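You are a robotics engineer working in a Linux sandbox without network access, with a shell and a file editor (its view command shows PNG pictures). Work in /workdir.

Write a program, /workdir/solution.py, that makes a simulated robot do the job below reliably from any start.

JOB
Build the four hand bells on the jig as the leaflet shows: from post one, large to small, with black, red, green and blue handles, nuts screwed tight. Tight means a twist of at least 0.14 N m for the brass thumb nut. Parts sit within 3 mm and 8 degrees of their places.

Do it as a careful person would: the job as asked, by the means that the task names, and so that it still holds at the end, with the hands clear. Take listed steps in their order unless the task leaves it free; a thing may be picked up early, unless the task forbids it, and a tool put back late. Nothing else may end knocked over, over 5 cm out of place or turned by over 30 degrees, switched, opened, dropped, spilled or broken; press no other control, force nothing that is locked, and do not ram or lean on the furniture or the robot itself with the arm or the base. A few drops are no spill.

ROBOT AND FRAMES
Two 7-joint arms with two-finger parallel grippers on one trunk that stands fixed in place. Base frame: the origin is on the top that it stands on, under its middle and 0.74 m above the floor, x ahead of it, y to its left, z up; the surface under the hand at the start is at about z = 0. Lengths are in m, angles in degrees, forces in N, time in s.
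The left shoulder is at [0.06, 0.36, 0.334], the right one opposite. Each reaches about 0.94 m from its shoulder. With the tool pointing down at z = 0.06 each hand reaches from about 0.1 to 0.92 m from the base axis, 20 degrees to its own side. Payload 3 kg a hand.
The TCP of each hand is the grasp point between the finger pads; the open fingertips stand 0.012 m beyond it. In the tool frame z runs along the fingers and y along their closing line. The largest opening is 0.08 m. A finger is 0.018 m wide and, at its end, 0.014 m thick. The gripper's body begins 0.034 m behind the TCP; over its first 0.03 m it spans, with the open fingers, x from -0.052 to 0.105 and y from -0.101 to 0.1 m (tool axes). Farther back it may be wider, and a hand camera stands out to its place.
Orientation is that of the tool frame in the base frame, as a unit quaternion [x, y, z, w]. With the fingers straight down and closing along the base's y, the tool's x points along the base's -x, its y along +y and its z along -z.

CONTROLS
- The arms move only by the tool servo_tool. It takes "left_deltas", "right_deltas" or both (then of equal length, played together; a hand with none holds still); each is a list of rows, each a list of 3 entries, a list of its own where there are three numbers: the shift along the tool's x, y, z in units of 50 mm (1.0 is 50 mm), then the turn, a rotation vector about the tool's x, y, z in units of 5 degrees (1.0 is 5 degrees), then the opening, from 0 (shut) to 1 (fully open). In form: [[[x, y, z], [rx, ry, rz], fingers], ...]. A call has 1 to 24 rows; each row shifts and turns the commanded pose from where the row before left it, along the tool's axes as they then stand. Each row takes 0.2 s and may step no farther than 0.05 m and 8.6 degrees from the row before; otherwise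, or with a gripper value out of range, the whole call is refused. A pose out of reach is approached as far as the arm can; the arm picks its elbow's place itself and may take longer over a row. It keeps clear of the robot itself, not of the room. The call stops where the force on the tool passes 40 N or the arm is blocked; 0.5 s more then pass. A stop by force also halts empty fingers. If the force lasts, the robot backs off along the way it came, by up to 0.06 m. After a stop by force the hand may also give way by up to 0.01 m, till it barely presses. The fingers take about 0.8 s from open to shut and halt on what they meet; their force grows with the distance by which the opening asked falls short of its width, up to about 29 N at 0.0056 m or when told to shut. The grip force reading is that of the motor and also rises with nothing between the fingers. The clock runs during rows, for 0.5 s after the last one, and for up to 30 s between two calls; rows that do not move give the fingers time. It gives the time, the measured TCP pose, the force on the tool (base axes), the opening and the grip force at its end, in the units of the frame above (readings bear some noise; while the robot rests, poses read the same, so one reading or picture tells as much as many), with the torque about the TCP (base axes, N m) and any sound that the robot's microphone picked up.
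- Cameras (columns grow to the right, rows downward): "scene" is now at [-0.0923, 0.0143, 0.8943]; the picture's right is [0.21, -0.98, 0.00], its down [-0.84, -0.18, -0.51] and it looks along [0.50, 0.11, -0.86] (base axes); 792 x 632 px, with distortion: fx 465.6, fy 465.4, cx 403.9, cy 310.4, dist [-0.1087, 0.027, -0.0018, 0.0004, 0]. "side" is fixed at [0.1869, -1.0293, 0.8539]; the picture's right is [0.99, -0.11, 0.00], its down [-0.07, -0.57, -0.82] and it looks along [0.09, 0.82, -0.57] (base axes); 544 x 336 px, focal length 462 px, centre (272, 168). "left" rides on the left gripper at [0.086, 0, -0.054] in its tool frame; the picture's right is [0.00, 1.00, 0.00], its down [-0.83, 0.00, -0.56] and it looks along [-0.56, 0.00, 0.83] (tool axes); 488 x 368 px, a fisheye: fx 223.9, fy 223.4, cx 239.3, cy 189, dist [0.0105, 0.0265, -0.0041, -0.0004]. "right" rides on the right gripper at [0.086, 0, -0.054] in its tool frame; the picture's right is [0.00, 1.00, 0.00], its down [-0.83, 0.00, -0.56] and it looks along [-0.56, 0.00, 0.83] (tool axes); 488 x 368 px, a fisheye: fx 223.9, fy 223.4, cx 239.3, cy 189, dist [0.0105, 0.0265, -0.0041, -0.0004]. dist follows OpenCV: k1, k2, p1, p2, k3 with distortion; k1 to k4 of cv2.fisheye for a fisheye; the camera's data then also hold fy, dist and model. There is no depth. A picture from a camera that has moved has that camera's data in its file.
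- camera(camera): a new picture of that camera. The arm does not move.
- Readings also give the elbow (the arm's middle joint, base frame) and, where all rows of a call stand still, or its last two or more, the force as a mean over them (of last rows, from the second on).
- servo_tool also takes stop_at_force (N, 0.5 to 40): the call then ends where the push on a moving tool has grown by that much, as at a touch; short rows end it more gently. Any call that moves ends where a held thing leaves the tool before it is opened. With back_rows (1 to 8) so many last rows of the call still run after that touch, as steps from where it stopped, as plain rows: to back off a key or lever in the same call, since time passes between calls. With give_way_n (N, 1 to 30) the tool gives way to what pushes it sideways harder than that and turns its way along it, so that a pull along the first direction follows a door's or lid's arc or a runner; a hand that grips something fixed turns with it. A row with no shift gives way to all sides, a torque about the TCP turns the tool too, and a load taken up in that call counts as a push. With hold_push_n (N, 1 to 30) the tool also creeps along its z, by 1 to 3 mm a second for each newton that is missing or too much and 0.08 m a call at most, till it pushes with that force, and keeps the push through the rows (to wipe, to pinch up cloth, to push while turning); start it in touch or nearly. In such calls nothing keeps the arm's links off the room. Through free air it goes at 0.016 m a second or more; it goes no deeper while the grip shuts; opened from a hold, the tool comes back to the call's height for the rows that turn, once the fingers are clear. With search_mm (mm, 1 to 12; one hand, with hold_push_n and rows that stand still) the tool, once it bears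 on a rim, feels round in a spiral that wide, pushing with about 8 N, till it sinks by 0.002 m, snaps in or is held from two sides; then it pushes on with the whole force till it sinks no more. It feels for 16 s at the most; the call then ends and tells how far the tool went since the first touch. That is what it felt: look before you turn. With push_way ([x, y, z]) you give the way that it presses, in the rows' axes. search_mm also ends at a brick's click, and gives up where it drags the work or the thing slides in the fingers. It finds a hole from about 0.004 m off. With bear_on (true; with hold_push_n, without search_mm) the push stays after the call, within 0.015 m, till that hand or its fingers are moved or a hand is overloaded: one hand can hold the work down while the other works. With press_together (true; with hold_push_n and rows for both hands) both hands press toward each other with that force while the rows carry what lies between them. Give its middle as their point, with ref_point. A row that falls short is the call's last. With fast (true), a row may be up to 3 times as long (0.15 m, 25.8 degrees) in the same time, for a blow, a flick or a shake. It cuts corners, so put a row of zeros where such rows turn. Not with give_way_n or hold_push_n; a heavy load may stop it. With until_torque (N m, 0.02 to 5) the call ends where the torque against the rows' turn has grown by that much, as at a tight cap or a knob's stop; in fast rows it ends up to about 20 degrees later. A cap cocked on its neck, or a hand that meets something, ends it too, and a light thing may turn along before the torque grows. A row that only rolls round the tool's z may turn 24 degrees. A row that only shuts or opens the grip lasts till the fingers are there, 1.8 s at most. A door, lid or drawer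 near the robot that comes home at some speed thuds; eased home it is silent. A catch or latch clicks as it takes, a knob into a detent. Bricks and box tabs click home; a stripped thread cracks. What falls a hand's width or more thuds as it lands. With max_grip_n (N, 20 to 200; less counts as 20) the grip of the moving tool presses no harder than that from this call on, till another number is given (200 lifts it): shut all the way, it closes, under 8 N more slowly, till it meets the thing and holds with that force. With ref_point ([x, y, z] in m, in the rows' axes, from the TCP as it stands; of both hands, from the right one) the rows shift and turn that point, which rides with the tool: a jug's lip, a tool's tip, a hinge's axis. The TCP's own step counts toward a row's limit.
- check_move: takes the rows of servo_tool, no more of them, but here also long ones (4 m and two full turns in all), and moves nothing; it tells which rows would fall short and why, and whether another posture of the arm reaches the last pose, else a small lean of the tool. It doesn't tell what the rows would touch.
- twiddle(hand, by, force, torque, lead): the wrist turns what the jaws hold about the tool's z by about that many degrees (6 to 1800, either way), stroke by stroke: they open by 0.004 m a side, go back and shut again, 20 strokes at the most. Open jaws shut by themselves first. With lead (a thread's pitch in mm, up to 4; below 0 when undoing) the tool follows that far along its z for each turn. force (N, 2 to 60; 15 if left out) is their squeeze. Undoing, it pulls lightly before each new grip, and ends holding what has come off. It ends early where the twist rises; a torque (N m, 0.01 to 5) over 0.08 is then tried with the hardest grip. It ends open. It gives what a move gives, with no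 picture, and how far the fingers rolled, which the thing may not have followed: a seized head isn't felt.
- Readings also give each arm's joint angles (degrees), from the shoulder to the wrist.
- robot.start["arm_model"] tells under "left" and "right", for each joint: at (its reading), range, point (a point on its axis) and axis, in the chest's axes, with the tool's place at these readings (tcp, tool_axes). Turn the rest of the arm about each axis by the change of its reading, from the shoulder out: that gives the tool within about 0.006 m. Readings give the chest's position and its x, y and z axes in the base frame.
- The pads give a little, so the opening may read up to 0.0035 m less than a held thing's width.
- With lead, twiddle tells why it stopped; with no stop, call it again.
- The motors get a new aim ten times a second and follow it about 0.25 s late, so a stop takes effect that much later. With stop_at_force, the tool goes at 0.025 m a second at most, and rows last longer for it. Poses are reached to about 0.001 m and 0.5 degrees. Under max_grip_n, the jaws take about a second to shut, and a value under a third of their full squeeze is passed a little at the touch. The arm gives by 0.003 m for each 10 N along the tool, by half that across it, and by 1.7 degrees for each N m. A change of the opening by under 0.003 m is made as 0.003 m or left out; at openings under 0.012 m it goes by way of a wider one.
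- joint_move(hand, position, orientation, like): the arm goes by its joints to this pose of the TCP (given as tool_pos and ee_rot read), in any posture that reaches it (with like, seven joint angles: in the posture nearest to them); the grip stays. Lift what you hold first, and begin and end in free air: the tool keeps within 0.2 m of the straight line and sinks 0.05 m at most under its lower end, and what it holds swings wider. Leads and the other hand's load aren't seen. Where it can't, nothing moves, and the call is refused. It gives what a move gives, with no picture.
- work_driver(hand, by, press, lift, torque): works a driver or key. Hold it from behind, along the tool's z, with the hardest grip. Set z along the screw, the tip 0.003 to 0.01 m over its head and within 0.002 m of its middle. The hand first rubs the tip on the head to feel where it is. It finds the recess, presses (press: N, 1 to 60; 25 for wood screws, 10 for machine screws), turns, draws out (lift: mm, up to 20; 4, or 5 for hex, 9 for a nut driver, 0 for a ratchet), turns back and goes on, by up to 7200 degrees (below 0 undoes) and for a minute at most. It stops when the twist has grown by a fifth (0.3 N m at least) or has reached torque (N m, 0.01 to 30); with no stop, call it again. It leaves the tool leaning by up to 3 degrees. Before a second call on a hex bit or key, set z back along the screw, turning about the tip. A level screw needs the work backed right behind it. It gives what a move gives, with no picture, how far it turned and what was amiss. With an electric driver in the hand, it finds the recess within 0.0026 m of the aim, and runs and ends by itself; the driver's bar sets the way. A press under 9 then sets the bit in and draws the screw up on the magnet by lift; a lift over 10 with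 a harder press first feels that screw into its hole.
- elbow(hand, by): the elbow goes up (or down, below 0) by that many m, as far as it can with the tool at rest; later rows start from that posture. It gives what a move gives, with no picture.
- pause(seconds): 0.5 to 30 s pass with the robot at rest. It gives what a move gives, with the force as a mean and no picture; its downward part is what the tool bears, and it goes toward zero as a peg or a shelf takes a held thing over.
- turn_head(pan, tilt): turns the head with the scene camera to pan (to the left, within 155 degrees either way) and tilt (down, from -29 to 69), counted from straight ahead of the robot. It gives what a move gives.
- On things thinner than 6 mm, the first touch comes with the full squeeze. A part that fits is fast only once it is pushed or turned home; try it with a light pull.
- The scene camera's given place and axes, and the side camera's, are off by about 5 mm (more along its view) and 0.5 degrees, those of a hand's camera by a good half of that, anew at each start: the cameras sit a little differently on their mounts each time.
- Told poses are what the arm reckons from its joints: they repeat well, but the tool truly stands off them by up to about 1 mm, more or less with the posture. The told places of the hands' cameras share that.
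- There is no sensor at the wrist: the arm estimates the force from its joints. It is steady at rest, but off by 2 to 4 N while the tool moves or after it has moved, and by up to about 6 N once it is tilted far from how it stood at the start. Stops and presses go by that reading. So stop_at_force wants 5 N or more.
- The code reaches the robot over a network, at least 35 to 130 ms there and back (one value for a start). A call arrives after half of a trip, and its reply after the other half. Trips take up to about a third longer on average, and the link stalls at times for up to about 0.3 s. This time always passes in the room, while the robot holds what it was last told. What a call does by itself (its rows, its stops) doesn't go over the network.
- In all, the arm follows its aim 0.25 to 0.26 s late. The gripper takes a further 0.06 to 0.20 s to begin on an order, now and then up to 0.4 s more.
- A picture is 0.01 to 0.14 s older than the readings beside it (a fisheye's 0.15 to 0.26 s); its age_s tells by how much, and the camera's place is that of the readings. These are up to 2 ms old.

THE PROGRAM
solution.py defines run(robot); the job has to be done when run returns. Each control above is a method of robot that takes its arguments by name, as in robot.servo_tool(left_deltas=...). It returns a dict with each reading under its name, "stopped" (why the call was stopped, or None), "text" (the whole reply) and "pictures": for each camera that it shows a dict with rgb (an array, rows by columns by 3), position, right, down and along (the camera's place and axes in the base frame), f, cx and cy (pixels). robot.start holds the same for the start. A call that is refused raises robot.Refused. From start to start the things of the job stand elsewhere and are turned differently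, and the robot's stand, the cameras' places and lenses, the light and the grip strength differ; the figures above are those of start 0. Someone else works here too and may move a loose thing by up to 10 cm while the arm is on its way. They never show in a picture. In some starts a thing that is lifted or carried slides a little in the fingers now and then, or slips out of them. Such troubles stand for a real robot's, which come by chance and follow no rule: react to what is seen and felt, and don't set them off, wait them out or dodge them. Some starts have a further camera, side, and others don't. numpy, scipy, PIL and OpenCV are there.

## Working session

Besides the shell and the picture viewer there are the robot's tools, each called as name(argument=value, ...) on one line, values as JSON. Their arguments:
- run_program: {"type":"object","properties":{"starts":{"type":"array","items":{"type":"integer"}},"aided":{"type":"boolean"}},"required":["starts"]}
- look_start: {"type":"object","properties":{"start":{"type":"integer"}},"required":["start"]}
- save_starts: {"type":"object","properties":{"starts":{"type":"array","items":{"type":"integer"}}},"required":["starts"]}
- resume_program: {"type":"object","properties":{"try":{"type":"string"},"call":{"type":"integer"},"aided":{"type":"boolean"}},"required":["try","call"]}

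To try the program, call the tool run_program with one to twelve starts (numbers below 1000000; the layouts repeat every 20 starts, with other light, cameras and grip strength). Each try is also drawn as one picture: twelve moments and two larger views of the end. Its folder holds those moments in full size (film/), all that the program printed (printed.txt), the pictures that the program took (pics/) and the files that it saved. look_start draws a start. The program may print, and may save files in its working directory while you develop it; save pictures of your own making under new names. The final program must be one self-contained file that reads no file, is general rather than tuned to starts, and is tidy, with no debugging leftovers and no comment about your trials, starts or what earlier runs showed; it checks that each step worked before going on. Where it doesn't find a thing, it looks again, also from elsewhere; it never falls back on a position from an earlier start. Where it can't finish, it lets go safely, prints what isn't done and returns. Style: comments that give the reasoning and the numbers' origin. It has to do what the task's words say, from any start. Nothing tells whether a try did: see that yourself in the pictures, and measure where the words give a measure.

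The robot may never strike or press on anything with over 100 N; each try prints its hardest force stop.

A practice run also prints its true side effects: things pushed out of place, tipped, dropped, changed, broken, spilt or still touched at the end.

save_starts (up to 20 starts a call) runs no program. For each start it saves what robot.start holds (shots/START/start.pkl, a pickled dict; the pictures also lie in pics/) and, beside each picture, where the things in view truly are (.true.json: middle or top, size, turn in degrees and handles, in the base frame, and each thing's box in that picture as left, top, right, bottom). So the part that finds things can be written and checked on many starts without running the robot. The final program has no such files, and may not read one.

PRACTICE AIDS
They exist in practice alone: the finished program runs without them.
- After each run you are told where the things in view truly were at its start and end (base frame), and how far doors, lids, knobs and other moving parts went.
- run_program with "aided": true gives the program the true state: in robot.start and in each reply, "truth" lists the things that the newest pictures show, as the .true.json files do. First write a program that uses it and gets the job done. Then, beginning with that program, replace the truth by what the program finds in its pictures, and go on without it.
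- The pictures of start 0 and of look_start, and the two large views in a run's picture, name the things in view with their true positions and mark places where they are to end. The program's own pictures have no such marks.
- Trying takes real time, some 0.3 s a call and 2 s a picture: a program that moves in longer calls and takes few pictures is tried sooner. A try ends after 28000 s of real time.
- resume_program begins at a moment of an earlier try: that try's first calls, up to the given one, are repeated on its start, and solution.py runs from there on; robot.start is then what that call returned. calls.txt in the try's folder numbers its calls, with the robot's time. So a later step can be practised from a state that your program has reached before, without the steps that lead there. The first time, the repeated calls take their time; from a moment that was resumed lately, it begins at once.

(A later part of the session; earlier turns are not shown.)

```bash
cd /workdir/dev; cat p5_plan.py p6_bench.py
```

```text
# ------------------------------------------------------------------------ keeping the hand clear

def block(centre, top, radius=0.0, yaw=0.0, length=0.0, width=0.0):
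    """An obstacle: all that lies under `top` and within `radius` of a level rectangle."""
    return [*centre[:2], *heading(yaw)[:2], length / 2, width / 2, radius, top]


def part_blocks(part):
    blocks = []
    sin, cos = abs(part.axis[2]), math.hypot(*part.axis[:2])
    for (low, low_radius), (high, high_radius) in zip(part.shape.profile, part.shape.profile[1:]):
        middle, radius = part.base + part.axis * (low + high) / 2, max(low_radius, high_radius)
        top = middle[2] + sin * (high - low) / 2 + cos * radius
        blocks.append(block(middle, top, sin * radius, bearing(part.axis), cos * (high - low), 2 * (1 - sin) * radius))
    return blocks


def rim_blocks(frame, top=RIM_TOP):
    length, width = frame.length - RIM_WIDTH, frame.width - RIM_WIDTH
    return [block(frame.point(side * along / 2, side * across / 2, 0), top, RIM_WIDTH / 2, frame.yaw, length - along, width - across)
            for side in (-1, 1) for along, across in ((length, 0), (0, width))]


# The arm that is not at work is parked pointing away from the job. A shoulder is 0.26 wide across
# its arm but only 0.12 along it, so this leaves the other hand the most room.
PARK_YAW, PARK_REACH = {"left": 115, "right": -115}, 0.6
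# The robot itself: the head's pole with its foot and bracket, and the arms' bases and shoulders.
ROBOT_BLOCKS = [block([-0.01, 0], 1.0, 0.04), block([0, 0], 0.1, 0.06), block([0.02, 0], 0.11, 0, 0, 0.12, 0.05),
                *(block(shoulder, 0.14, 0.085) for shoulder in SHOULDER.values()),
                *(block(SHOULDER[side], 0.45, 0.065, yaw + 90, 0.14) for side, yaw in PARK_YAW.items())]
WALL = block([0.72 + 0.5, 0], 1.0, 0, 0, 1.0, 4.0)  # it stands at x = 0.74 behind the table


def clearance(points, blocks):
    """The least distance from points to blocks, or 5 cm if it is more; negative inside one."""
    x, y, cos, sin, half_length, half_width, radius, top = blocks.T
    middle = points.mean(0)
    reach = np.linalg.norm(points - middle, axis=1).max() + 0.05
    near = (np.hypot(x - middle[0], y - middle[1]) < reach + half_length + half_width + radius) & (top > points[:, 2].min() - 0.05)
    x, y, cos, sin, half_length, half_width, radius, top = blocks[near].T
    dx, dy = points[:, :1] - x, points[:, 1:2] - y
    beside = np.hypot(np.maximum(abs(dx * cos + dy * sin) - half_length, 0), np.maximum(abs(dy * cos - dx * sin) - half_width, 0))
    return np.maximum(beside - radius, points[:, 2:] - top).min(initial=0.05)


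def without(view, blocks):
    """The same view with these blocks hidden."""
    view = View(view.picture, view.mount)
    ring = circle(np.zeros(3), 1, 32)[0][1::2]
    for x, y, cos, sin, half_length, half_width, radius, top in blocks:
        corners = np.sign(ring) * [half_length, half_width, 0] + (radius + 1.5 * MM) * ring
        foot = polygon([x, y, 0] + corners @ [[cos, sin, 0], [-sin, cos, 0], UP], 0.01)[0]
        for loop in view.pixels(foot + np.linspace(0, top, 2 + round(top / (3 * MM)))[:, None, None] * UP):
            cv2.fillPoly(view.clear, [loop.round().astype(np.int32)], 0)
    return view


def box_points(xs, ys, zs, spacing):
    """Points on the faces of a box; its bounds and their spacing are in mm."""
    steps = [np.linspace(low, high, 1 + math.ceil(abs(high - low) / spacing)) for low, high in (xs, ys, zs)]
    grid = np.stack(np.meshgrid(*steps, indexing="ij"), -1) * MM
    inside = np.zeros(grid.shape[:3], bool)
    inside[1:-1, 1:-1, 1:-1] = True
    return grid[~inside]


FINGERTIP, FINGER_HALF_WIDTH = 0.012, 0.009
# The hand behind its fingers, in tool axes, as measured in pictures: the palm, the box on its
# back, the camera with its bracket, and the wrist.
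HAND_BODY = np.vstack([box_points((-20, 20), (-103, 103), (-60, -34), 10), box_points((-30, 30), (-103, 103), (-100, -60), 20),
                       box_points((-52, -26), (-16, 16), (-80, -38), 10), box_points((20, 70), (-16, 16), (-80, -57), 10),
                       box_points((80, 92), (-16, 16), (-80, -45), 10), box_points((92, 105), (-16, 16), (-80, -60), 10),
                       box_points((44, 88), (-30, 30), (-160, -120), 20),
                       *(circle(-z * UP, radius, 24)[0] for z, radius in ((0.1, 0.045), (0.14, 0.05), (0.2, 0.06), (0.29, 0.05)))])


@cache
def finger_points(width, opening):
    """The room that the fingers need to close from an opening to a width. They thicken upward."""
    one = np.vstack([box_points((-9, 9), (width / MM / 2, opening / MM / 2 + thickness), zs, 3.5)
                     for zs, thickness in (((-5, 12), 14), ((-13, -5), 20), ((-34, -13), 26))])
    return np.vstack([one, one * [1, -1, 1]])


def finger_drop(pitch):
    """How far the fingers' lowest corner hangs under the TCP."""
    return FINGERTIP * math.cos(math.radians(pitch)) + FINGER_HALF_WIDTH * abs(math.sin(math.radians(pitch)))


def reach_merit(side, point, axes):
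    """How easily an arm reaches a pose and the one above it at the travel height; -inf if not."""
    if point[2] > TRAVEL_Z:
        return -math.inf
    merit = min(25, *(best_posture(side, at(point, z), axes)[1] for z in (point[2], TRAVEL_Z)))
    # A forearm that reaches across the robot comes near the head's pole.
    x, y, _ = point - SHOULDER[side]
    share = -SHOULDER[side][1] / y if y * SHOULDER[side][1] < 0 else math.inf
    return merit - 2000 * max(0, 0.15 - SHOULDER[side][0] - share * x) if share < 0.85 else merit


def room_merit(point, axes, width, opening, blocks):
    """How much room the hand has at a pose; -inf if it has none. The fingers' places are known to
    a millimetre or two, the rest of the hand and what it passes only to several."""
    fingers = clearance(point + finger_points(width, opening) @ axes.T, blocks)
    if fingers <= 0:
        return -math.inf
    body = point + HAND_BODY @ axes.T
    rest = min(clearance(body, blocks), body[:, 2].min() - TRAY_FLOOR)
    return 40 * min(fingers / (5 * MM), 1) + 40 * min(rest / (20 * MM), 1) if rest > 4 * MM else -math.inf


@dataclass(eq=False)
class Grip:
    """A way of holding a part: the TCP's pose, the part's width there and the opening to come in with."""
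    side: str
    point: np.ndarray
    yaw: float
    pitch: float
    width: float
    opening: float
    merit: float = 0.0

    @property
    def axes(self):
        return hand_axes(self.yaw, self.pitch)


def best_of(options, blocks, wanted=lambda grip: True):
    """The grip with the most merit, to which reach and room are added; None if none will do."""
    reachable = [replace(grip, merit=grip.merit + reach_merit(grip.side, grip.point, grip.axes)) for grip in options]
    best = None
    for grip in sorted(reachable, key=lambda grip: -grip.merit):
        bar = best.merit if best else -math.inf
        if grip.merit + 80 <= bar or grip.merit == -math.inf:
            break
        grip.merit += room_merit(grip.point, grip.axes, grip.width, grip.opening, blocks)
        if grip.merit > bar and wanted(grip):
            best = grip
    return best
# ------------------------------------------------------------------ what is known of the table

TRAYS = {"felt": (CUP_TRAY_SIZE, HOLDERS), "card": (SMALL_TRAY_SIZE, PEGS)}
SMALL_PARTS = [FERRULE, *HANDLES, NUT]


class Bench:
    """The two arms and all that the cameras have shown so far."""

    def __init__(self, robot):
        self.robot = robot
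        self.arms = {side: Arm(robot, side) for side in SHOULDER}
        self.jig, self.trays, self.clutter = None, {}, np.zeros((0, 3))
        self.loose = {colour: [] for colour in TRAYS}  # the parts last seen in and around each tray
        self.bells = [[] for _ in range(4)]  # the parts on each post
        self.failed_parts = []  # one entry for each time that a loose part could not be picked up

    def fittings(self):
        """The blocks of the trays' rims, holders and pegs, and of the jig's edges and posts."""
        jig, cup_tray, small_tray = self.jig, self.trays["felt"], self.trays["card"]
        return [*rim_blocks(cup_tray), *rim_blocks(small_tray), *rim_blocks(jig, PLATE_TOP),
                *(block(post_top(jig, index), POST_TOP, 0, jig.yaw, POST_WIDTH, POST_WIDTH) for index in range(4)),
                *(block(cup_tray.point(*place, 0), HOLDER_TOP, 0, cup_tray.yaw, HOLDER_WIDTH, HOLDER_WIDTH) for place in HOLDERS),
                *(block(small_tray.point(*place, 0), PEG_TOP, 2.5 * MM) for place in PEGS)]

    def blocks(self, spare=()):
        """Everything that the hand has to miss, but for the parts in `spare`."""
        blocks = [*ROBOT_BLOCKS, WALL, *self.fittings(), block(self.jig.centre, PLATE_TOP, 0, self.jig.yaw, *JIG_SIZE)]
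        blocks += [block(cell, cell[2], CLUTTER_CELL / 2) for cell in self.clutter]
        for parts in (*self.loose.values(), *self.bells):
            blocks += [piece for part in parts if all(part is not other for other in spare) for piece in part_blocks(part)]
        return np.array(blocks)

    def masked(self, views, shape):
        """Views without the bells. For a rod, also without the fittings, whose long edges look like one."""
        hidden = [piece for bell in self.bells for part in bell for piece in part_blocks(part)]
        return [without(view, hidden + self.fittings() if shape is FALLEN_ROD else hidden) for view in views]

    def floor_under(self, point):
        """The height that a loose part rests at; None on the clutter, the robot and the jig's posts."""
        on_clutter = (np.linalg.norm(self.clutter[:, :2] - point[:2], axis=1) < 0.7 * CLUTTER_CELL).any()
        on_post = any(apart(point, post_top(self.jig, index)) < POST_WIDTH for index in range(4))
        if on_clutter or on_post or clearance(at(point, 0)[None], np.array([*ROBOT_BLOCKS, WALL])) < 0:
            return None
        if self.jig.holds(point):
            return PLATE_TOP
        return TRAY_FLOOR if any(tray.holds(point) for tray in self.trays.values()) else 0.0

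    def park(self, arm):
        """Swings an arm back, clear of the other arm and of the head's view."""
        if not arm.parked:
            yaw = PARK_YAW[arm.side]
            arm.go(at(SHOULDER[arm.side] + PARK_REACH * heading(yaw), TRAVEL_Z), hand_axes(yaw))
            arm.parked = True

    def take(self, side):
        """One arm works at a time, while the other is parked."""
        for arm in self.arms.values():
            if arm.side != side:
                self.park(arm)
        self.arms[side].parked = False
        return self.arms[side]

    def view_of(self, target, distance, yaw, lean, sides=tuple(SHOULDER)):
        """A picture by whichever open hand gets its camera to the given place most easily."""
        options = []
        for side, turn, pitch in product(sides, range(-60, 61, 15), range(0, 46, 9)):
            point, _ = viewpoint(target, distance, yaw + turn, lean, pitch)
            # The optical axis leans 34 degrees at pitch 0; the lower part of the picture shows the hand.
            off_centre = abs(lean + pitch - 25)
            options.append(Grip(side, point, yaw + turn, pitch, FULL_OPENING, FULL_OPENING,
                                -abs(turn) - 2 * off_centre + (20 if not self.arms[side].parked else 0)))
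        pose = best_of(options, self.blocks())
        if pose is None:
            raise Trouble(f"no hand gets a view of {np.round(target, 2)}")
        arm = self.take(pose.side)
        arm.opening = FULL_OPENING
        arm.go(pose.point, pose.axes)
        return arm.look()

    def overview(self, centre, distance=0.28):
        """Two pictures from above, from places apart, so that heights show and highlights move."""
        side = min(SHOULDER, key=lambda side: apart(centre, SHOULDER[side]))
        radial = bearing(centre - SHOULDER[side])
        return [self.view_of(at(centre + way * 0.04 * heading(radial + 90), 0), distance, radial + way * 25, 0, [side])
                for way in (-1, 1)]

    def look_from_head(self):
        """Finds the jig, the trays and the clutter roughly, to about a centimetre."""
        for arm in self.arms.values():
            arm.move(np.array([min(arm.point[0], TRAVEL_X), arm.point[1], TRAVEL_Z]))
            self.park(arm)
        for pan, tilt in ((10, 66), (25, 60), (-10, 60)):
            self.robot.turn_head(pan=pan, tilt=tilt)
            time.sleep(0.3)
            view = View(self.robot.camera(camera="scene")["pictures"]["scene"])
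            middle = np.array([0.35, 0.1, 0])
            jig = find_frame(view, "jig", JIG_SIZE, PLATE_TOP, middle, 0.6)
            trays = {colour: find_frame(view, colour, size, TRAY_FLOOR, middle, 0.6) for colour, (size, _) in TRAYS.items()}
            if jig and all(trays.values()):
                self.jig, self.trays, self.clutter = jig, trays, find_clutter(view, [jig, *trays.values()])
                return
        raise Trouble("the jig and its two trays are not in sight")

    def calibrate(self, colour):
        """Looks a tray over with the nearer hand, and finds how that hand's camera is mounted."""
        side = min(SHOULDER, key=lambda side: apart(self.trays[colour].centre, SHOULDER[side]))
        arm, views = self.arms[side], []
        for distance in (0.34, 0.28, 0.31, 0.26):
            aimed_at = self.trays[colour].centre
            views += self.overview(aimed_at, distance)
            arm.mount, sharpness = fit_mount(views)
            latest = [View(view.picture, arm.mount) for view in views[-2:]]
            found = self.refit_tray(colour, latest) and apart(self.trays[colour].centre, aimed_at) < 0.03
            log("calibrate", sharpness, found)
            if found and len(views) > 2 and sharpness > 0.6:
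                self.stock(colour, latest)
                return
        raise Trouble(f"the {side} camera does not show the tray and its own fingers clearly")

    def refit_tray(self, colour, views):
        """Notes where views show a tray. Returns whether they do."""
        tray, strength = find_tray(views, colour, *TRAYS[colour], self.trays[colour].centre)
        log("tray", strength)
        if strength > 0.3:
            self.trays[colour] = tray
        return strength > 0.3

    def read_jig(self):
        """Looks at both long sides of the jig. The digits are on one, and run from left to right."""
        for distance in (0.19, 0.22):
            yaws = self.jig.yaw + 90, self.jig.yaw - 90
            views = [self.view_of(at(self.jig.centre - self.jig.width / 2 * heading(yaw), 0.012), distance, yaw, 30) for yaw in yaws]
            self.jig, strength = refit_frame(views, self.jig, jig_outline, 0.018)
            contrasts = [digit_contrast(view, self.jig) for view in views]
            if strength > 0.35 and abs(contrasts[0] - contrasts[1]) > 0.12:
                if contrasts[1] > contrasts[0]:
                    self.jig = self.jig.reversed()
                return
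        raise Trouble("the digits on the jig cannot be made out")

    def stock(self, colour, views, centre=None):
        """Notes the parts that views show around a place, by default their tray."""
        tray = self.trays[colour]
        placed = [part.shape for bell in self.bells for part in bell]
        shapes = [shape for shape in (CUPS if colour == "felt" else SMALL_PARTS)
                  if placed.count(shape) < (4 if shape in (FERRULE, NUT) else 1)]
        seen = find_parts(views, shapes, tray.centre if centre is None else centre, self.floor_under)
        if colour == "felt" and centre is None:
            seen += find_rods(views, tray)
        elsewhere = [] if centre is None else [part for part in self.loose[colour] if apart(part.base, centre) > SEARCH_HALF]
        self.loose[colour] = seen + elsewhere

    def sightings(self, shape):
        """Yields lists of the loose parts of a shape: first those by their tray, then any others on the table.
        Standing parts come before lying ones, and parts that have given trouble come last."""
        colour = "card" if shape in SMALL_PARTS else "felt"
        home = self.trays[colour].centre
        low, high = sorted(tray.centre[1] for tray in self.trays.values())
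        places = [np.array([x, y, 0]) for x in (0.24, 0.46) for y in np.linspace(low - 0.1, high + 0.1, 5)]
        for place in [None] + sorted(places, key=lambda place: apart(place, home)):
            try:
                views = self.overview(home if place is None else place)
            except Trouble as trouble:
                print(trouble)
                continue
            if place is None:
                self.refit_tray(colour, views)
            self.stock(colour, views, place)
            parts = [part for part in self.loose[colour] if part.shape is shape and self.failures_at(part) < 4
                     and (place is None or apart(part.base, place) < SEARCH_HALF)]
            yield sorted(parts, key=lambda part: (self.failures_at(part), not part.upright))

    def failures_at(self, part):
        return sum(apart(part.middle, old.middle) < 0.008 and old.shape is part.shape for old in self.failed_parts)
```

```bash
cd /workdir/dev; head -c 29000 p7_job.py
```

```text
# ------------------------------------------------------------------------------------- the job

# The leaflet's steps in order, each for posts one to four.
LEAFLET = [[ROD] * 4, CUPS, [FERRULE] * 4, HANDLES, [NUT] * 4]
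ROD_TIP = POST_TOP + ROD.height
CUP_TOP = 0.075  # every cup hangs by its crown on the rod's collar
NUT_START = 5.5 * MM  # how far a nut slips onto the rod before its thread takes
PALM_ROOM = 0.027  # how far a rod may come up between the fingers; the palm is 0.034 behind the TCP
FLOOR_GAP = 1.5 * MM
THREAD_PITCH_MM = 0.8
NUT_TURN = 2190  # how far a nut turns till it bears on the handle
NUT_TORQUE = 0.2  # N m; well over the 0.14 asked for, and under what makes the pads slip
# Offsets (forward, sideways) in mm to try when a part does not go on. Forward comes first, since
# a picture tells distance less well than direction. A bore finds the rod from about 1.3 mm off.
PECKS = [(0, 0), (1.4, 0), (-1.4, 0), (0.6, 1.3), (-0.6, -1.3), (-0.6, 1.3), (0.6, -1.3),
         (2.9, 0), (-2.9, 0), (2.1, 1.4), (-2.1, -1.4), (-2.1, 1.4), (2.1, -1.4)]


def grip_height(shape):
    """Where a part is taken, from its base: where it is widest and straight-sided."""
    if shape in CUPS:
        return shape.height - 0.014
    return {ROD: 0.059, FERRULE: 0.005, NUT: 0.0055}.get(shape, 0.040)


def home_height(shape):
    """Where a part's base comes to rest on the bell; for the nut, before it is screwed down."""
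    if shape in CUPS:
        return CUP_TOP - shape.height
    return {ROD: POST_TOP, FERRULE: CUP_TOP, NUT: ROD_TIP - NUT_START}.get(shape, CUP_TOP + FERRULE.height)


def entry_height(shape):
    """Where a part's base is when it meets the post's top or the rod's tip."""
    if shape in CUPS:
        return ROD_TIP - shape.height + 3 * MM
    return POST_TOP + SHANK_LENGTH if shape is ROD else ROD_TIP


def pitch_range(shape):
    """How far the hand can pitch with a standing part's grip before its camera or its back meets the floor."""
    return (-45, 60) if grip_height(shape) > 0.03 else (-30, 45)


def safe_tilt(shape):
    """A part let go at this tilt falls back on its base: two thirds of the angle at which it would tip."""
    return 2 / 3 * math.degrees(math.atan2(shape.profile[0, 1], 0.45 * shape.height)) if shape not in HANDLES else 6


def hover(grip, top):
    """Where the hand looks from at a thing's top: that then lies straight ahead of the fingers,
    and in the clear over them in the picture."""
    rise = max(0.055, 0.08 - top[2])
    return top + rise * (UP + math.tan(math.radians(grip.pitch)) * heading(grip.yaw))


class Builder(Bench):
    """The steps of the job."""

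    def __init__(self, robot):
        super().__init__(robot)
        self.failed_grips = []
        self.grip, self.held = None, None  # the last grip, and the part in it in tool axes
        self.stood = False  # whether that part stood when it was taken
        self.tight = [False] * 4

    # Picking up.

    def untried(self, grip):
        """The grip, with less merit if one like it has failed."""
        alike = sum(apart(grip.point, old.point) < 0.012 and abs(wrap(grip.yaw - old.yaw, 180)) < 25 for old in self.failed_grips)
        return replace(grip, merit=grip.merit - 60 * alike)

    def standing_grip(self, part, index):
        """The best grip on a standing part from which it can also be put on its post."""
        height = grip_height(part.shape)
        width = 2 * part.shape.radius_at(height)
        options = []
        for side, yaw, pitch in product(SHOULDER, range(0, 360, 15), (0, 15, 30, 45, -15)):
            point = part.base + max(height, finger_drop(pitch) + FLOOR_GAP) * UP
            for spare, shift in ((12, 0), (6, 0), (8, 3), (8, -3)):
                merit = spare - 4 * abs(shift) - 0.4 * abs(pitch) - 20 * self.arms[side].parked
                options.append(self.untried(Grip(side, point + shift * MM * heading(yaw), yaw, pitch, width, width + spare * MM, merit)))
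        blocks = self.blocks([part])

        def workable(grip):
            above = hover(grip, part.top)
            sight = np.linspace(part.top, above + grip.axes @ CAMERA_IN_TOOL, 20)
            return (clearance(sight[1:], blocks) > 4 * MM and best_of([replace(grip, point=above)], blocks)
                    and self.placing(grip, part.seen_from(grip.point, grip.axes), index))

        return best_of(options, blocks, workable)

    def pick_standing(self, part, grip):
        arm = self.take(grip.side)
        arm.opening = grip.opening
        arm.go(hover(grip, part.top), grip.axes)
        log("hover", grip)
        seen = recognise(arm.look(), part, 6 * MM)
        if seen is None:
            raise Trouble(f"the {part.shape.name} is not where it was seen")
        self.close_on(seen, replace(grip, point=grip.point + seen.base - part.base))
        self.forget(part)

    def close_on(self, part, grip):
        """Comes straight down round a part, takes it and lifts it."""
        arm = self.arms[grip.side]
        arm.set_fingers(grip.opening)
        arm.move(at(grip.point, arm.point[2]))
        arm.move(at(grip.point, part.hoops()[..., 2].max() + finger_drop(grip.pitch) + 5 * MM))
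        if not arm.lower_to(grip.point[2]):
            raise Trouble(f"a finger met something beside the {part.shape.name}")
        # The fingers centre the part between them; along the pads it stays where it stood.
        self.grip, self.held, self.stood = grip, part.seen_from(arm.reached, grip.axes), part.upright
        self.held.base[1] -= (self.held.base + self.held.axis * grip_height(part.shape))[1]
        gap = arm.set_fingers(0)
        log("gap", part, gap, grip)
        if not -3.5 * MM < gap - grip.width < 2.5 * MM:
            self.let_go()
            raise Trouble(f"the fingers closed to {gap / MM:.1f} mm on the {part.shape.name}")
        arm.rise()
        self.check_hold()

    def holding(self):
        return self.arms[self.grip.side].reading("finger_gap") > max(self.grip.width - 5 * MM, 2 * MM)

    def check_hold(self):
        if not self.holding():
            raise Trouble(f"the {self.held.shape.name} slipped out of the fingers")

    def let_go(self):
        self.arms[self.grip.side].set_fingers(self.grip.width + 0.012)
        self.held = None

    def put_back(self):
        """Returns the held part to where it was taken from."""
        arm = self.arms[self.grip.side]
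        arm.go(self.grip.point + (0.06 + ROD_HANG) * UP, self.grip.axes)
        arm.lower_to(self.grip.point[2])
        self.let_go()
        arm.rise()

    def forget(self, part):
        self.loose = {colour: [other for other in parts if other is not part] for colour, parts in self.loose.items()}

    # Putting on.

    def axis_of(self, index):
        """The top of the post, or the tip of the rod in it, as last seen."""
        bell = self.bells[index]
        return at(bell[0].base, ROD_TIP) if bell else post_top(self.jig, index)

    def placing(self, grip, held, index):
        """The hand's best pose for letting a held part go on a post; None if there is none."""
        shape, lift = held.shape, -(grip.axes @ held.base)[2]
        base = at(self.axis_of(index), max(home_height(shape), ROD_TIP - PALM_ROOM - lift if self.bells[index] else 0))
        # The rod's square shank stands square to its tray, and has to be square to the jig.
        yaws = grip.yaw + self.jig.yaw - self.trays["felt"].yaw + np.arange(0, 360, 90) if shape is ROD else range(0, 360, 15)
        # Looking across the jig, the camera has the plain table behind the rod.
        options = [self.untried(replace(grip, point=base - hand_axes(yaw, grip.pitch) @ held.base, yaw=yaw, opening=grip.width + 0.012,
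                                        merit=15 * abs(math.sin(math.radians(yaw - self.jig.yaw))))) for yaw in yaws]
        return best_of(options, self.blocks(self.bells[index]),
                       lambda pose: reach_merit(pose.side, self.aiming_point(pose, held, index), pose.axes) > -math.inf)

    def aiming_point(self, pose, held, index):
        """The hand's place for a look at the post or rod: the held part is above and beyond it."""
        lowest = self.axis_of(index)[2] + 0.015 + (ROD_HANG if held.shape is ROD else 0)
        return at(self.axis_of(index), lowest) + (held.shape.radius + 0.012) * heading(pose.yaw) - pose.axes @ held.base

    def aim(self, view, index):
        """Where a view shows the post's top or the rod's tip."""
        bell, expected = self.bells[index], self.axis_of(index)
        if bell:
            last = replace(bell[-1], base=at(expected, bell[-1].base[2]))
            outline = last.shape.outline(view, last.base)
            if last.shape is not ROD:
                outline = joined(outline, shaft_outline(view, expected, ROD_TIP - last.top[2]))
        else:
            outline = post_outline(self.jig, index)
        shift, strength = fit_shift([(view, outline)], 6 * MM)
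        log("aim", index, expected, shift, strength)
        if strength < 0.25:
            raise Trouble(f"post {index + 1} is not where it was seen")
        if not bell and socket_covered([view], expected + shift):
            raise Trouble(f"something covers the socket of post {index + 1}")
        return expected + shift

    def put_on(self, index):
        """Feels the held part into the post or onto its rod, and lets go of it as low as the palm allows."""
        arm, held = self.arms[self.grip.side], self.held
        pose = self.placing(self.grip, held, index)
        if pose is None:
            raise Trouble(f"the hand finds no room over post {index + 1}")
        log("pose", pose)
        self.failed_grips.append(pose)
        arm.go(self.aiming_point(pose, held, index), pose.axes)
        self.check_hold()
        target = self.aim(arm.look(), index)
        entry = at(target, entry_height(held.shape)) - pose.axes @ held.base
        arm.move(at(entry, arm.point[2]))
        scale = 2.0 if held.shape in CUPS else 1.0
        for count, (forward, sideways) in enumerate(PECKS):
            spot = entry + scale * MM * (forward * heading(pose.yaw) + sideways * heading(pose.yaw + 90))
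            arm.centre_on(spot + 4 * MM * UP)
            arm.lower_to(entry[2] - 7.5 * MM, step=2 * MM)
            self.check_hold()
            log("peck", count, (arm.reached - entry), arm.reading("finger_gap"))
            if arm.reached[2] < entry[2] - 4 * MM:
                break
            arm.move(at(arm.point, entry[2] + 4 * MM))
        else:
            raise Trouble(f"the {held.shape.name} does not go on post {index + 1}")
        if arm.reached[2] > pose.point[2] + 1 * MM:
            arm.lower_to(pose.point[2] - 0.5 * MM)
        log("down", arm.reached - pose.point)
        if held.shape is ROD and arm.reached[2] > pose.point[2] + 4 * MM:
            raise Trouble(f"the rod does not go home in post {index + 1}")
        self.let_go()
        self.failed_grips.pop()
        above = hover(pose, at(target, ROD_TIP + (NUT.height if held.shape is NUT else 0)))
        arm.move(at(arm.point, above[2]))
        arm.move(above)
        if not self.confirm(held.shape, index, arm.look()):
            raise Trouble(f"the {held.shape.name} does not show on post {index + 1}")

    def confirm(self, shape, index, view):
        """Whether a view shows a part in its place on a bell; if so, it is noted there."""
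        seen = recognise(view, Part(shape, at(self.axis_of(index), home_height(shape)), UP), 6 * MM if shape is ROD else 3 * MM)
        if seen:
            self.bells[index].append(seen)
        return seen is not None

    def inspect(self, shape, index):
        """Looks at a post from two more sides for a part that may have gone on it unseen."""
        target = at(self.axis_of(index), home_height(shape) + shape.height / 2)
        return any(self.confirm(shape, index, self.view_of(target, 0.17, self.jig.yaw + turn, 25)) for turn in (90, -90))

    # Parts that lie on their side.

    def lying_grip(self, part):
        """The best grip on a lying part: if there is room, one from which it can be stood up."""
        shape, floor, along = part.shape, self.floor_under(part.middle), bearing(part.axis)
        low, high = pitch_range(shape)
        options = []
        for side, turn, pitch in product(SHOULDER, (0, 180, 90, -90), (45, 35, 25, 12, 0, -12, -22, -30)):
            across = turn in (0, 180)
            centre = part.base + part.axis * grip_height(shape) if across else part.middle
            width = 2 * shape.radius_at(grip_height(shape)) if across else shape.height
            # The hand draws back along its fingers till they clear the floor.
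            back = max(0, floor + FLOOR_GAP + finger_drop(pitch) - centre[2]) / math.cos(math.radians(pitch))
            if width > 0.06 or back > FINGERTIP:
                continue
            tilt = max(0, 90 - (pitch - low if turn == 0 else high - pitch)) if across else 90
            merit = 200 - 2 * tilt if tilt <= safe_tilt(shape) else -4 * back / MM - abs(pitch)
            for spare, shift in ((12, 0), (7, 0)) if across else ((10, 0), (8, 3), (8, -3)):
                point = centre - back * hand_axes(along + turn, pitch)[:, 2] + shift * MM * heading(along + turn)
                options.append(self.untried(Grip(side, point, along + turn, pitch, width, width + spare * MM,
                                                 merit + spare - 20 * self.arms[side].parked)))
        return best_of(options, self.blocks([part]))

    def look_closely(self, part):
        """Corrects a loose part's pose from a near view."""
        side = min(SHOULDER, key=lambda side: apart(part.base, SHOULDER[side]))
        view = self.view_of(part.middle, 0.17, bearing(part.base - SHOULDER[side]), 0)
        if part.upright:
            seen = recognise(view, part, 6 * MM)
        else:
            seen, fit = fit_pose([view], part.shape, part.middle, self.floor_under(part.middle))
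            log("lying", part, seen, fit)
            seen = seen if fit > 0.45 and not seen.upright else None
        if seen is None:
            raise Trouble(f"the {part.shape.name} is not as it seemed")
        part.base, part.axis = seen.base, seen.axis

    def drag(self, part):
        """Presses the shut fingertips on a part that no grip gets at, and slides it toward more room."""
        self.look_closely(part)
        blocks, surface = self.blocks([part]), part.hoops().reshape(-1, 3)
        crest = surface[surface[:, 2] > surface[:, 2].max() - 0.3 * MM].mean(0)
        footprint = surface * [1, 1, 0] + (self.floor_under(part.middle) + 2 * MM) * UP
        now = min(0, clearance(footprint, blocks))

        def gain(way):
            rooms = [clearance(footprint + share * way, blocks) for share in np.linspace(0.1, 1, 10)]
            return rooms[-1] if min(rooms) > now - 0.5 * MM and self.on_table(part.middle + way) else -math.inf

        way = max((length * heading(yaw) for length in (0.02, 0.03, 0.04) for yaw in range(0, 360, 15)), key=gain)
        # A lying part rolls back under the fingertips, so they start behind their middle.
        lead = 0 if part.upright else -0.005
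        options = [self.untried(Grip(side, crest + FINGERTIP * UP + lead * unit(way) + shift * MM * heading(yaw + turn), yaw, 0, 0, 0,
                                     20 * abs(heading(yaw + 90) @ unit(way)) - 3 * shift - 20 * self.arms[side].parked))
                   for side, yaw, (shift, turn) in product(SHOULDER, range(0, 360, 15), [(0, 0), *product((3, 6), range(0, 360, 90))])]
        press = best_of(options, blocks, lambda grip: best_of([replace(grip, point=grip.point + way)], blocks))
        log("drag", part, way, gain(way), press)
        if press is None or gain(way) <= now:
            raise Trouble(f"the {part.shape.name} is hemmed in")
        self.failed_grips.append(press)
        arm = self.take(press.side)
        arm.opening = 0
        arm.go(press.point + 0.06 * UP, press.axes)
        arm.move(press.point + 5 * MM * UP)
        if arm.lower_to(press.point[2] - 4 * MM, step=2 * MM):
            raise Trouble(f"the fingertips missed the {part.shape.name}")
        log("pressed", arm.reached - press.point, arm.reading("ft_force"))
        arm.glide(arm.point + way, step=4 * MM, hold_push_n=5)
        log("dragged", arm.reached - press.point, arm.reading("ft_force"))
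        arm.move(arm.point + 0.02 * UP)

    def stand_up(self, part):
        """Turns a lying part upright, or first lays it where there is room for that."""
        self.look_closely(part)
        grip = self.lying_grip(part)
        if grip is None:
            raise Trouble(f"the hand finds no room at the lying {part.shape.name}")
        self.failed_grips.append(grip)
        self.take(grip.side).go(at(grip.point, grip.point[2] + 0.07), grip.axes)
        self.close_on(part, grip)
        self.failed_grips.pop()
        self.forget(part)
        self.set_down()

    def set_down(self):
        """Puts the held part on a free spot: upright if the hand can turn it so far, else lying with
        its top away from the arm, which is how it is stood up most easily."""
        grip, held, blocks = self.grip, self.held, self.blocks()
        arm, tray = self.arms[grip.side], self.trays["card" if held.shape in SMALL_PARTS else "felt"]
        spots = [at(spot, self.floor_under(spot)) for spot in level_grid(tray.centre, 0.24, 0.02).reshape(-1, 3)
                 if self.floor_under(spot) is not None and self.on_table(spot)]

        def appeal(spot):
            room = clearance(spot[None], blocks) - held.shape.radius
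            return min(room, 0.035) - 0.1 * apart(spot, tray.centre) - 0.3 * max(0, 0.4 - apart(spot, SHOULDER[grip.side]))

        options = []
        for spot, yaw, pitch in product(sorted(spots, key=appeal)[-12:], range(0, 360, 20), {grip.pitch, *range(-50, 66, 5)}):
            part = held.carried(np.zeros(3), hand_axes(yaw, pitch))
            tilt = math.degrees(math.acos(min(1, part.axis[2])))
            if tilt <= safe_tilt(held.shape):
                merit = 300 - 3 * tilt
            elif pitch == grip.pitch:
                merit = -abs(wrap(bearing(part.axis) - bearing(spot - SHOULDER[grip.side])))
            else:
                continue
            lift = max(-part.hoops()[..., 2].min(), finger_drop(pitch) + 0.5 * MM) + 0.5 * MM
            options.append(replace(grip, point=spot + lift * UP - at(part.middle, 0), yaw=yaw, pitch=pitch,
                                   opening=grip.width + 0.012, merit=merit + 2000 * appeal(spot)))
        pose = best_of(options, blocks)
        log("set_down", pose, held.carried(pose.point, pose.axes) if pose else None)
        if pose is None:
            raise Trouble(f"there is no room to put the {held.shape.name} down")
        arm.go(pose.point + 0.03 * UP, pose.axes)
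        self.check_hold()
        arm.lower_to(pose.point[2], step=3 * MM)
        self.let_go()
        arm.move(arm.point + 0.06 * UP)

    def on_table(self, point):
        """Parts are laid out up to 0.05 beyond the trays' rims, so the table reaches that far."""
        centres = np.array([tray.centre for tray in self.trays.values()])
        return (STAND_FRONT + 0.04 < point[0] < centres[:, 0].max() + 0.12
                and centres[:, 1].min() - 0.19 < point[1] < centres[:, 1].max() + 0.19)

    # Screwing.

    def tighten(self, index):
        """Takes the nut on a rod from straight above and screws it down on the handle."""
        nut = self.bells[index][-1]
        width = 2 * NUT.radius
        options = [self.untried(Grip(side, nut.base + 0.011 * UP, yaw, 0, width, width + 0.012, -20 * self.arms[side].parked))
                   for side, yaw in product(SHOULDER, range(0, 360, 15))]
        blocks = self.blocks(self.bells[index])
        # A stroke of twiddle rolls the hand by up to 90 degrees each way; where room is short, less is asked for.
        for sweep in (90, 60, 40, 20):
            grip = best_of(options, blocks, lambda grip: all(
                best_of([replace(grip, yaw=grip.yaw + turn)], blocks) for turn in range(-sweep, sweep + 1, 10)))
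            if grip:
                break
        if grip is None:
            raise Trouble(f"no hand can turn the nut on post {index + 1}")
        arm = self.take(grip.side)
        arm.opening = grip.opening
        self.failed_grips.append(grip)
        arm.go(hover(grip, nut.top), grip.axes)
        log("hover", grip)
        seen = recognise(arm.look(), nut, 4 * MM)
        if seen is None:
            raise Trouble(f"the nut does not show on post {index + 1}")
        arm.move(at(seen.base, arm.point[2]))
        if not arm.lower_to(grip.point[2]):
            raise Trouble(f"a finger met the nut on post {index + 1}")
        rolled, ending = 0, None
        while rolled < 1.5 * NUT_TURN and not ending:
            arm.reply = self.robot.twiddle(hand=arm.side, by=900 if sweep == 90 else 2 * sweep, lead=THREAD_PITCH_MM, torque=NUT_TORQUE)
            rolled, ending = rolled + arm.reply["fingers rolled"], arm.reply["stopped"]
            log("twiddle", sweep, rolled, arm.reached, arm.reading("torque"), arm.reading("joint angles"), arm.reading("finger_gap"))
        arm.take_stock()
        arm.set_fingers(grip.opening)
        arm.rise()
        if "rose to the torque asked for" not in (ending or ""):
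            raise Trouble(f"the nut on post {index + 1} did not get tight: {ending}")
        self.failed_grips.pop()
        self.tight[index] = True

    # The steps.

    def fetch(self, shape, index):
        """Gets a standing part into a hand; a lying one is stood up and then looked for again."""
        for parts in self.sightings(shape):
            for part in parts:
                grip = self.standing_grip(part, index) if part.upright else self.lying_grip(part)
                log("chosen", part, grip)
                if grip:
                    self.failed_parts.append(part)
                    self.failed_grips.append(grip)
                    if part.upright:
                        self.pick_standing(part, grip)
                    else:
                        self.stand_up(part)
                    self.failed_parts.pop()
                    self.failed_grips.remove(grip)
                    return
            if parts and shape is not ROD:
                self.failed_parts.append(replace(parts[0]))
                self.drag(parts[0])
                return
        raise Missing(f"no {shape.name} is to be seen within reach")

    def recover(self):
        """Lifts the hands clear after a step went wrong, and notes if a held part is gone."""
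        for arm in self.arms.values():
            arm.rise()
        if self.held and not self.holding():
            self.held = None

    def add(self, shape, index):
        """Puts a part on its post, with new looks and other grips after each setback."""
        tries_in_hand, doubtful, searches = 0, False, 0
        for _ in range(14):
            try:
                if self.held and tries_in_hand < 3 and self.stood:
                    tries_in_hand, doubtful = tries_in_hand + 1, True
                    self.put_on(index)
                    return
                if self.held:
                    self.put_back()
                if doubtful and self.inspect(shape, index):
                    return
                tries_in_hand, doubtful = 0, False
                self.fetch(shape, index)
            except Trouble as trouble:
                print(f"{trouble}; trying again")
                self.recover()
                searches += isinstance(trouble, Missing)
                if searches == 2:
                    break
        if self.held:
            self.put_back()

    def screw_down(self, index):
        for _ in range(4):
            try:
                return self.tighten(index)
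            except Trouble as trouble:
                print(f"{trouble}; trying again")
                self.recover()

    def build(self):
        self.look_from_head()
        for colour in TRAYS:
            self.calibrate(colour)
        self.read_jig()
        for step, shapes in enumerate(LEAFLET):
            for index, shape in enumerate(shapes):
                if len(self.bells[index]) == step:
                    self.add(shape, index)
                if len(self.bells[index]) == len(LEAFLET):
                    self.screw_down(index)

    def leave(self):
        """Frees both hands and takes them away from the work."""
        self.recover()
        if self.held:
            self.put_back()
        for arm in self.arms.values():
            self.park(arm)

    def undone(self):
        """What is still to do, in words."""
        for index, bell in enumerate(self.bells):
            lacking = [shapes[index].name for shapes in LEAFLET[len(bell):]]
            if lacking:
                yield f"bell {index + 1} lacks: {', '.join(lacking)}"
            elif not self.tight[index]:
                yield f"the nut of bell {index + 1} is not tight"


def run(robot):
    builder = Builder(robot)
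    for stage in (builder.build, builder.leave):
        try:
            stage()
        except (Trouble, robot.Refused) as trouble:
            print(f"Stopped: {trouble}")
    undone = list(builder.undone())
    print("Not done: " + "; ".join(undone) if undone else "All four bells are built and their nuts are tight.")
```

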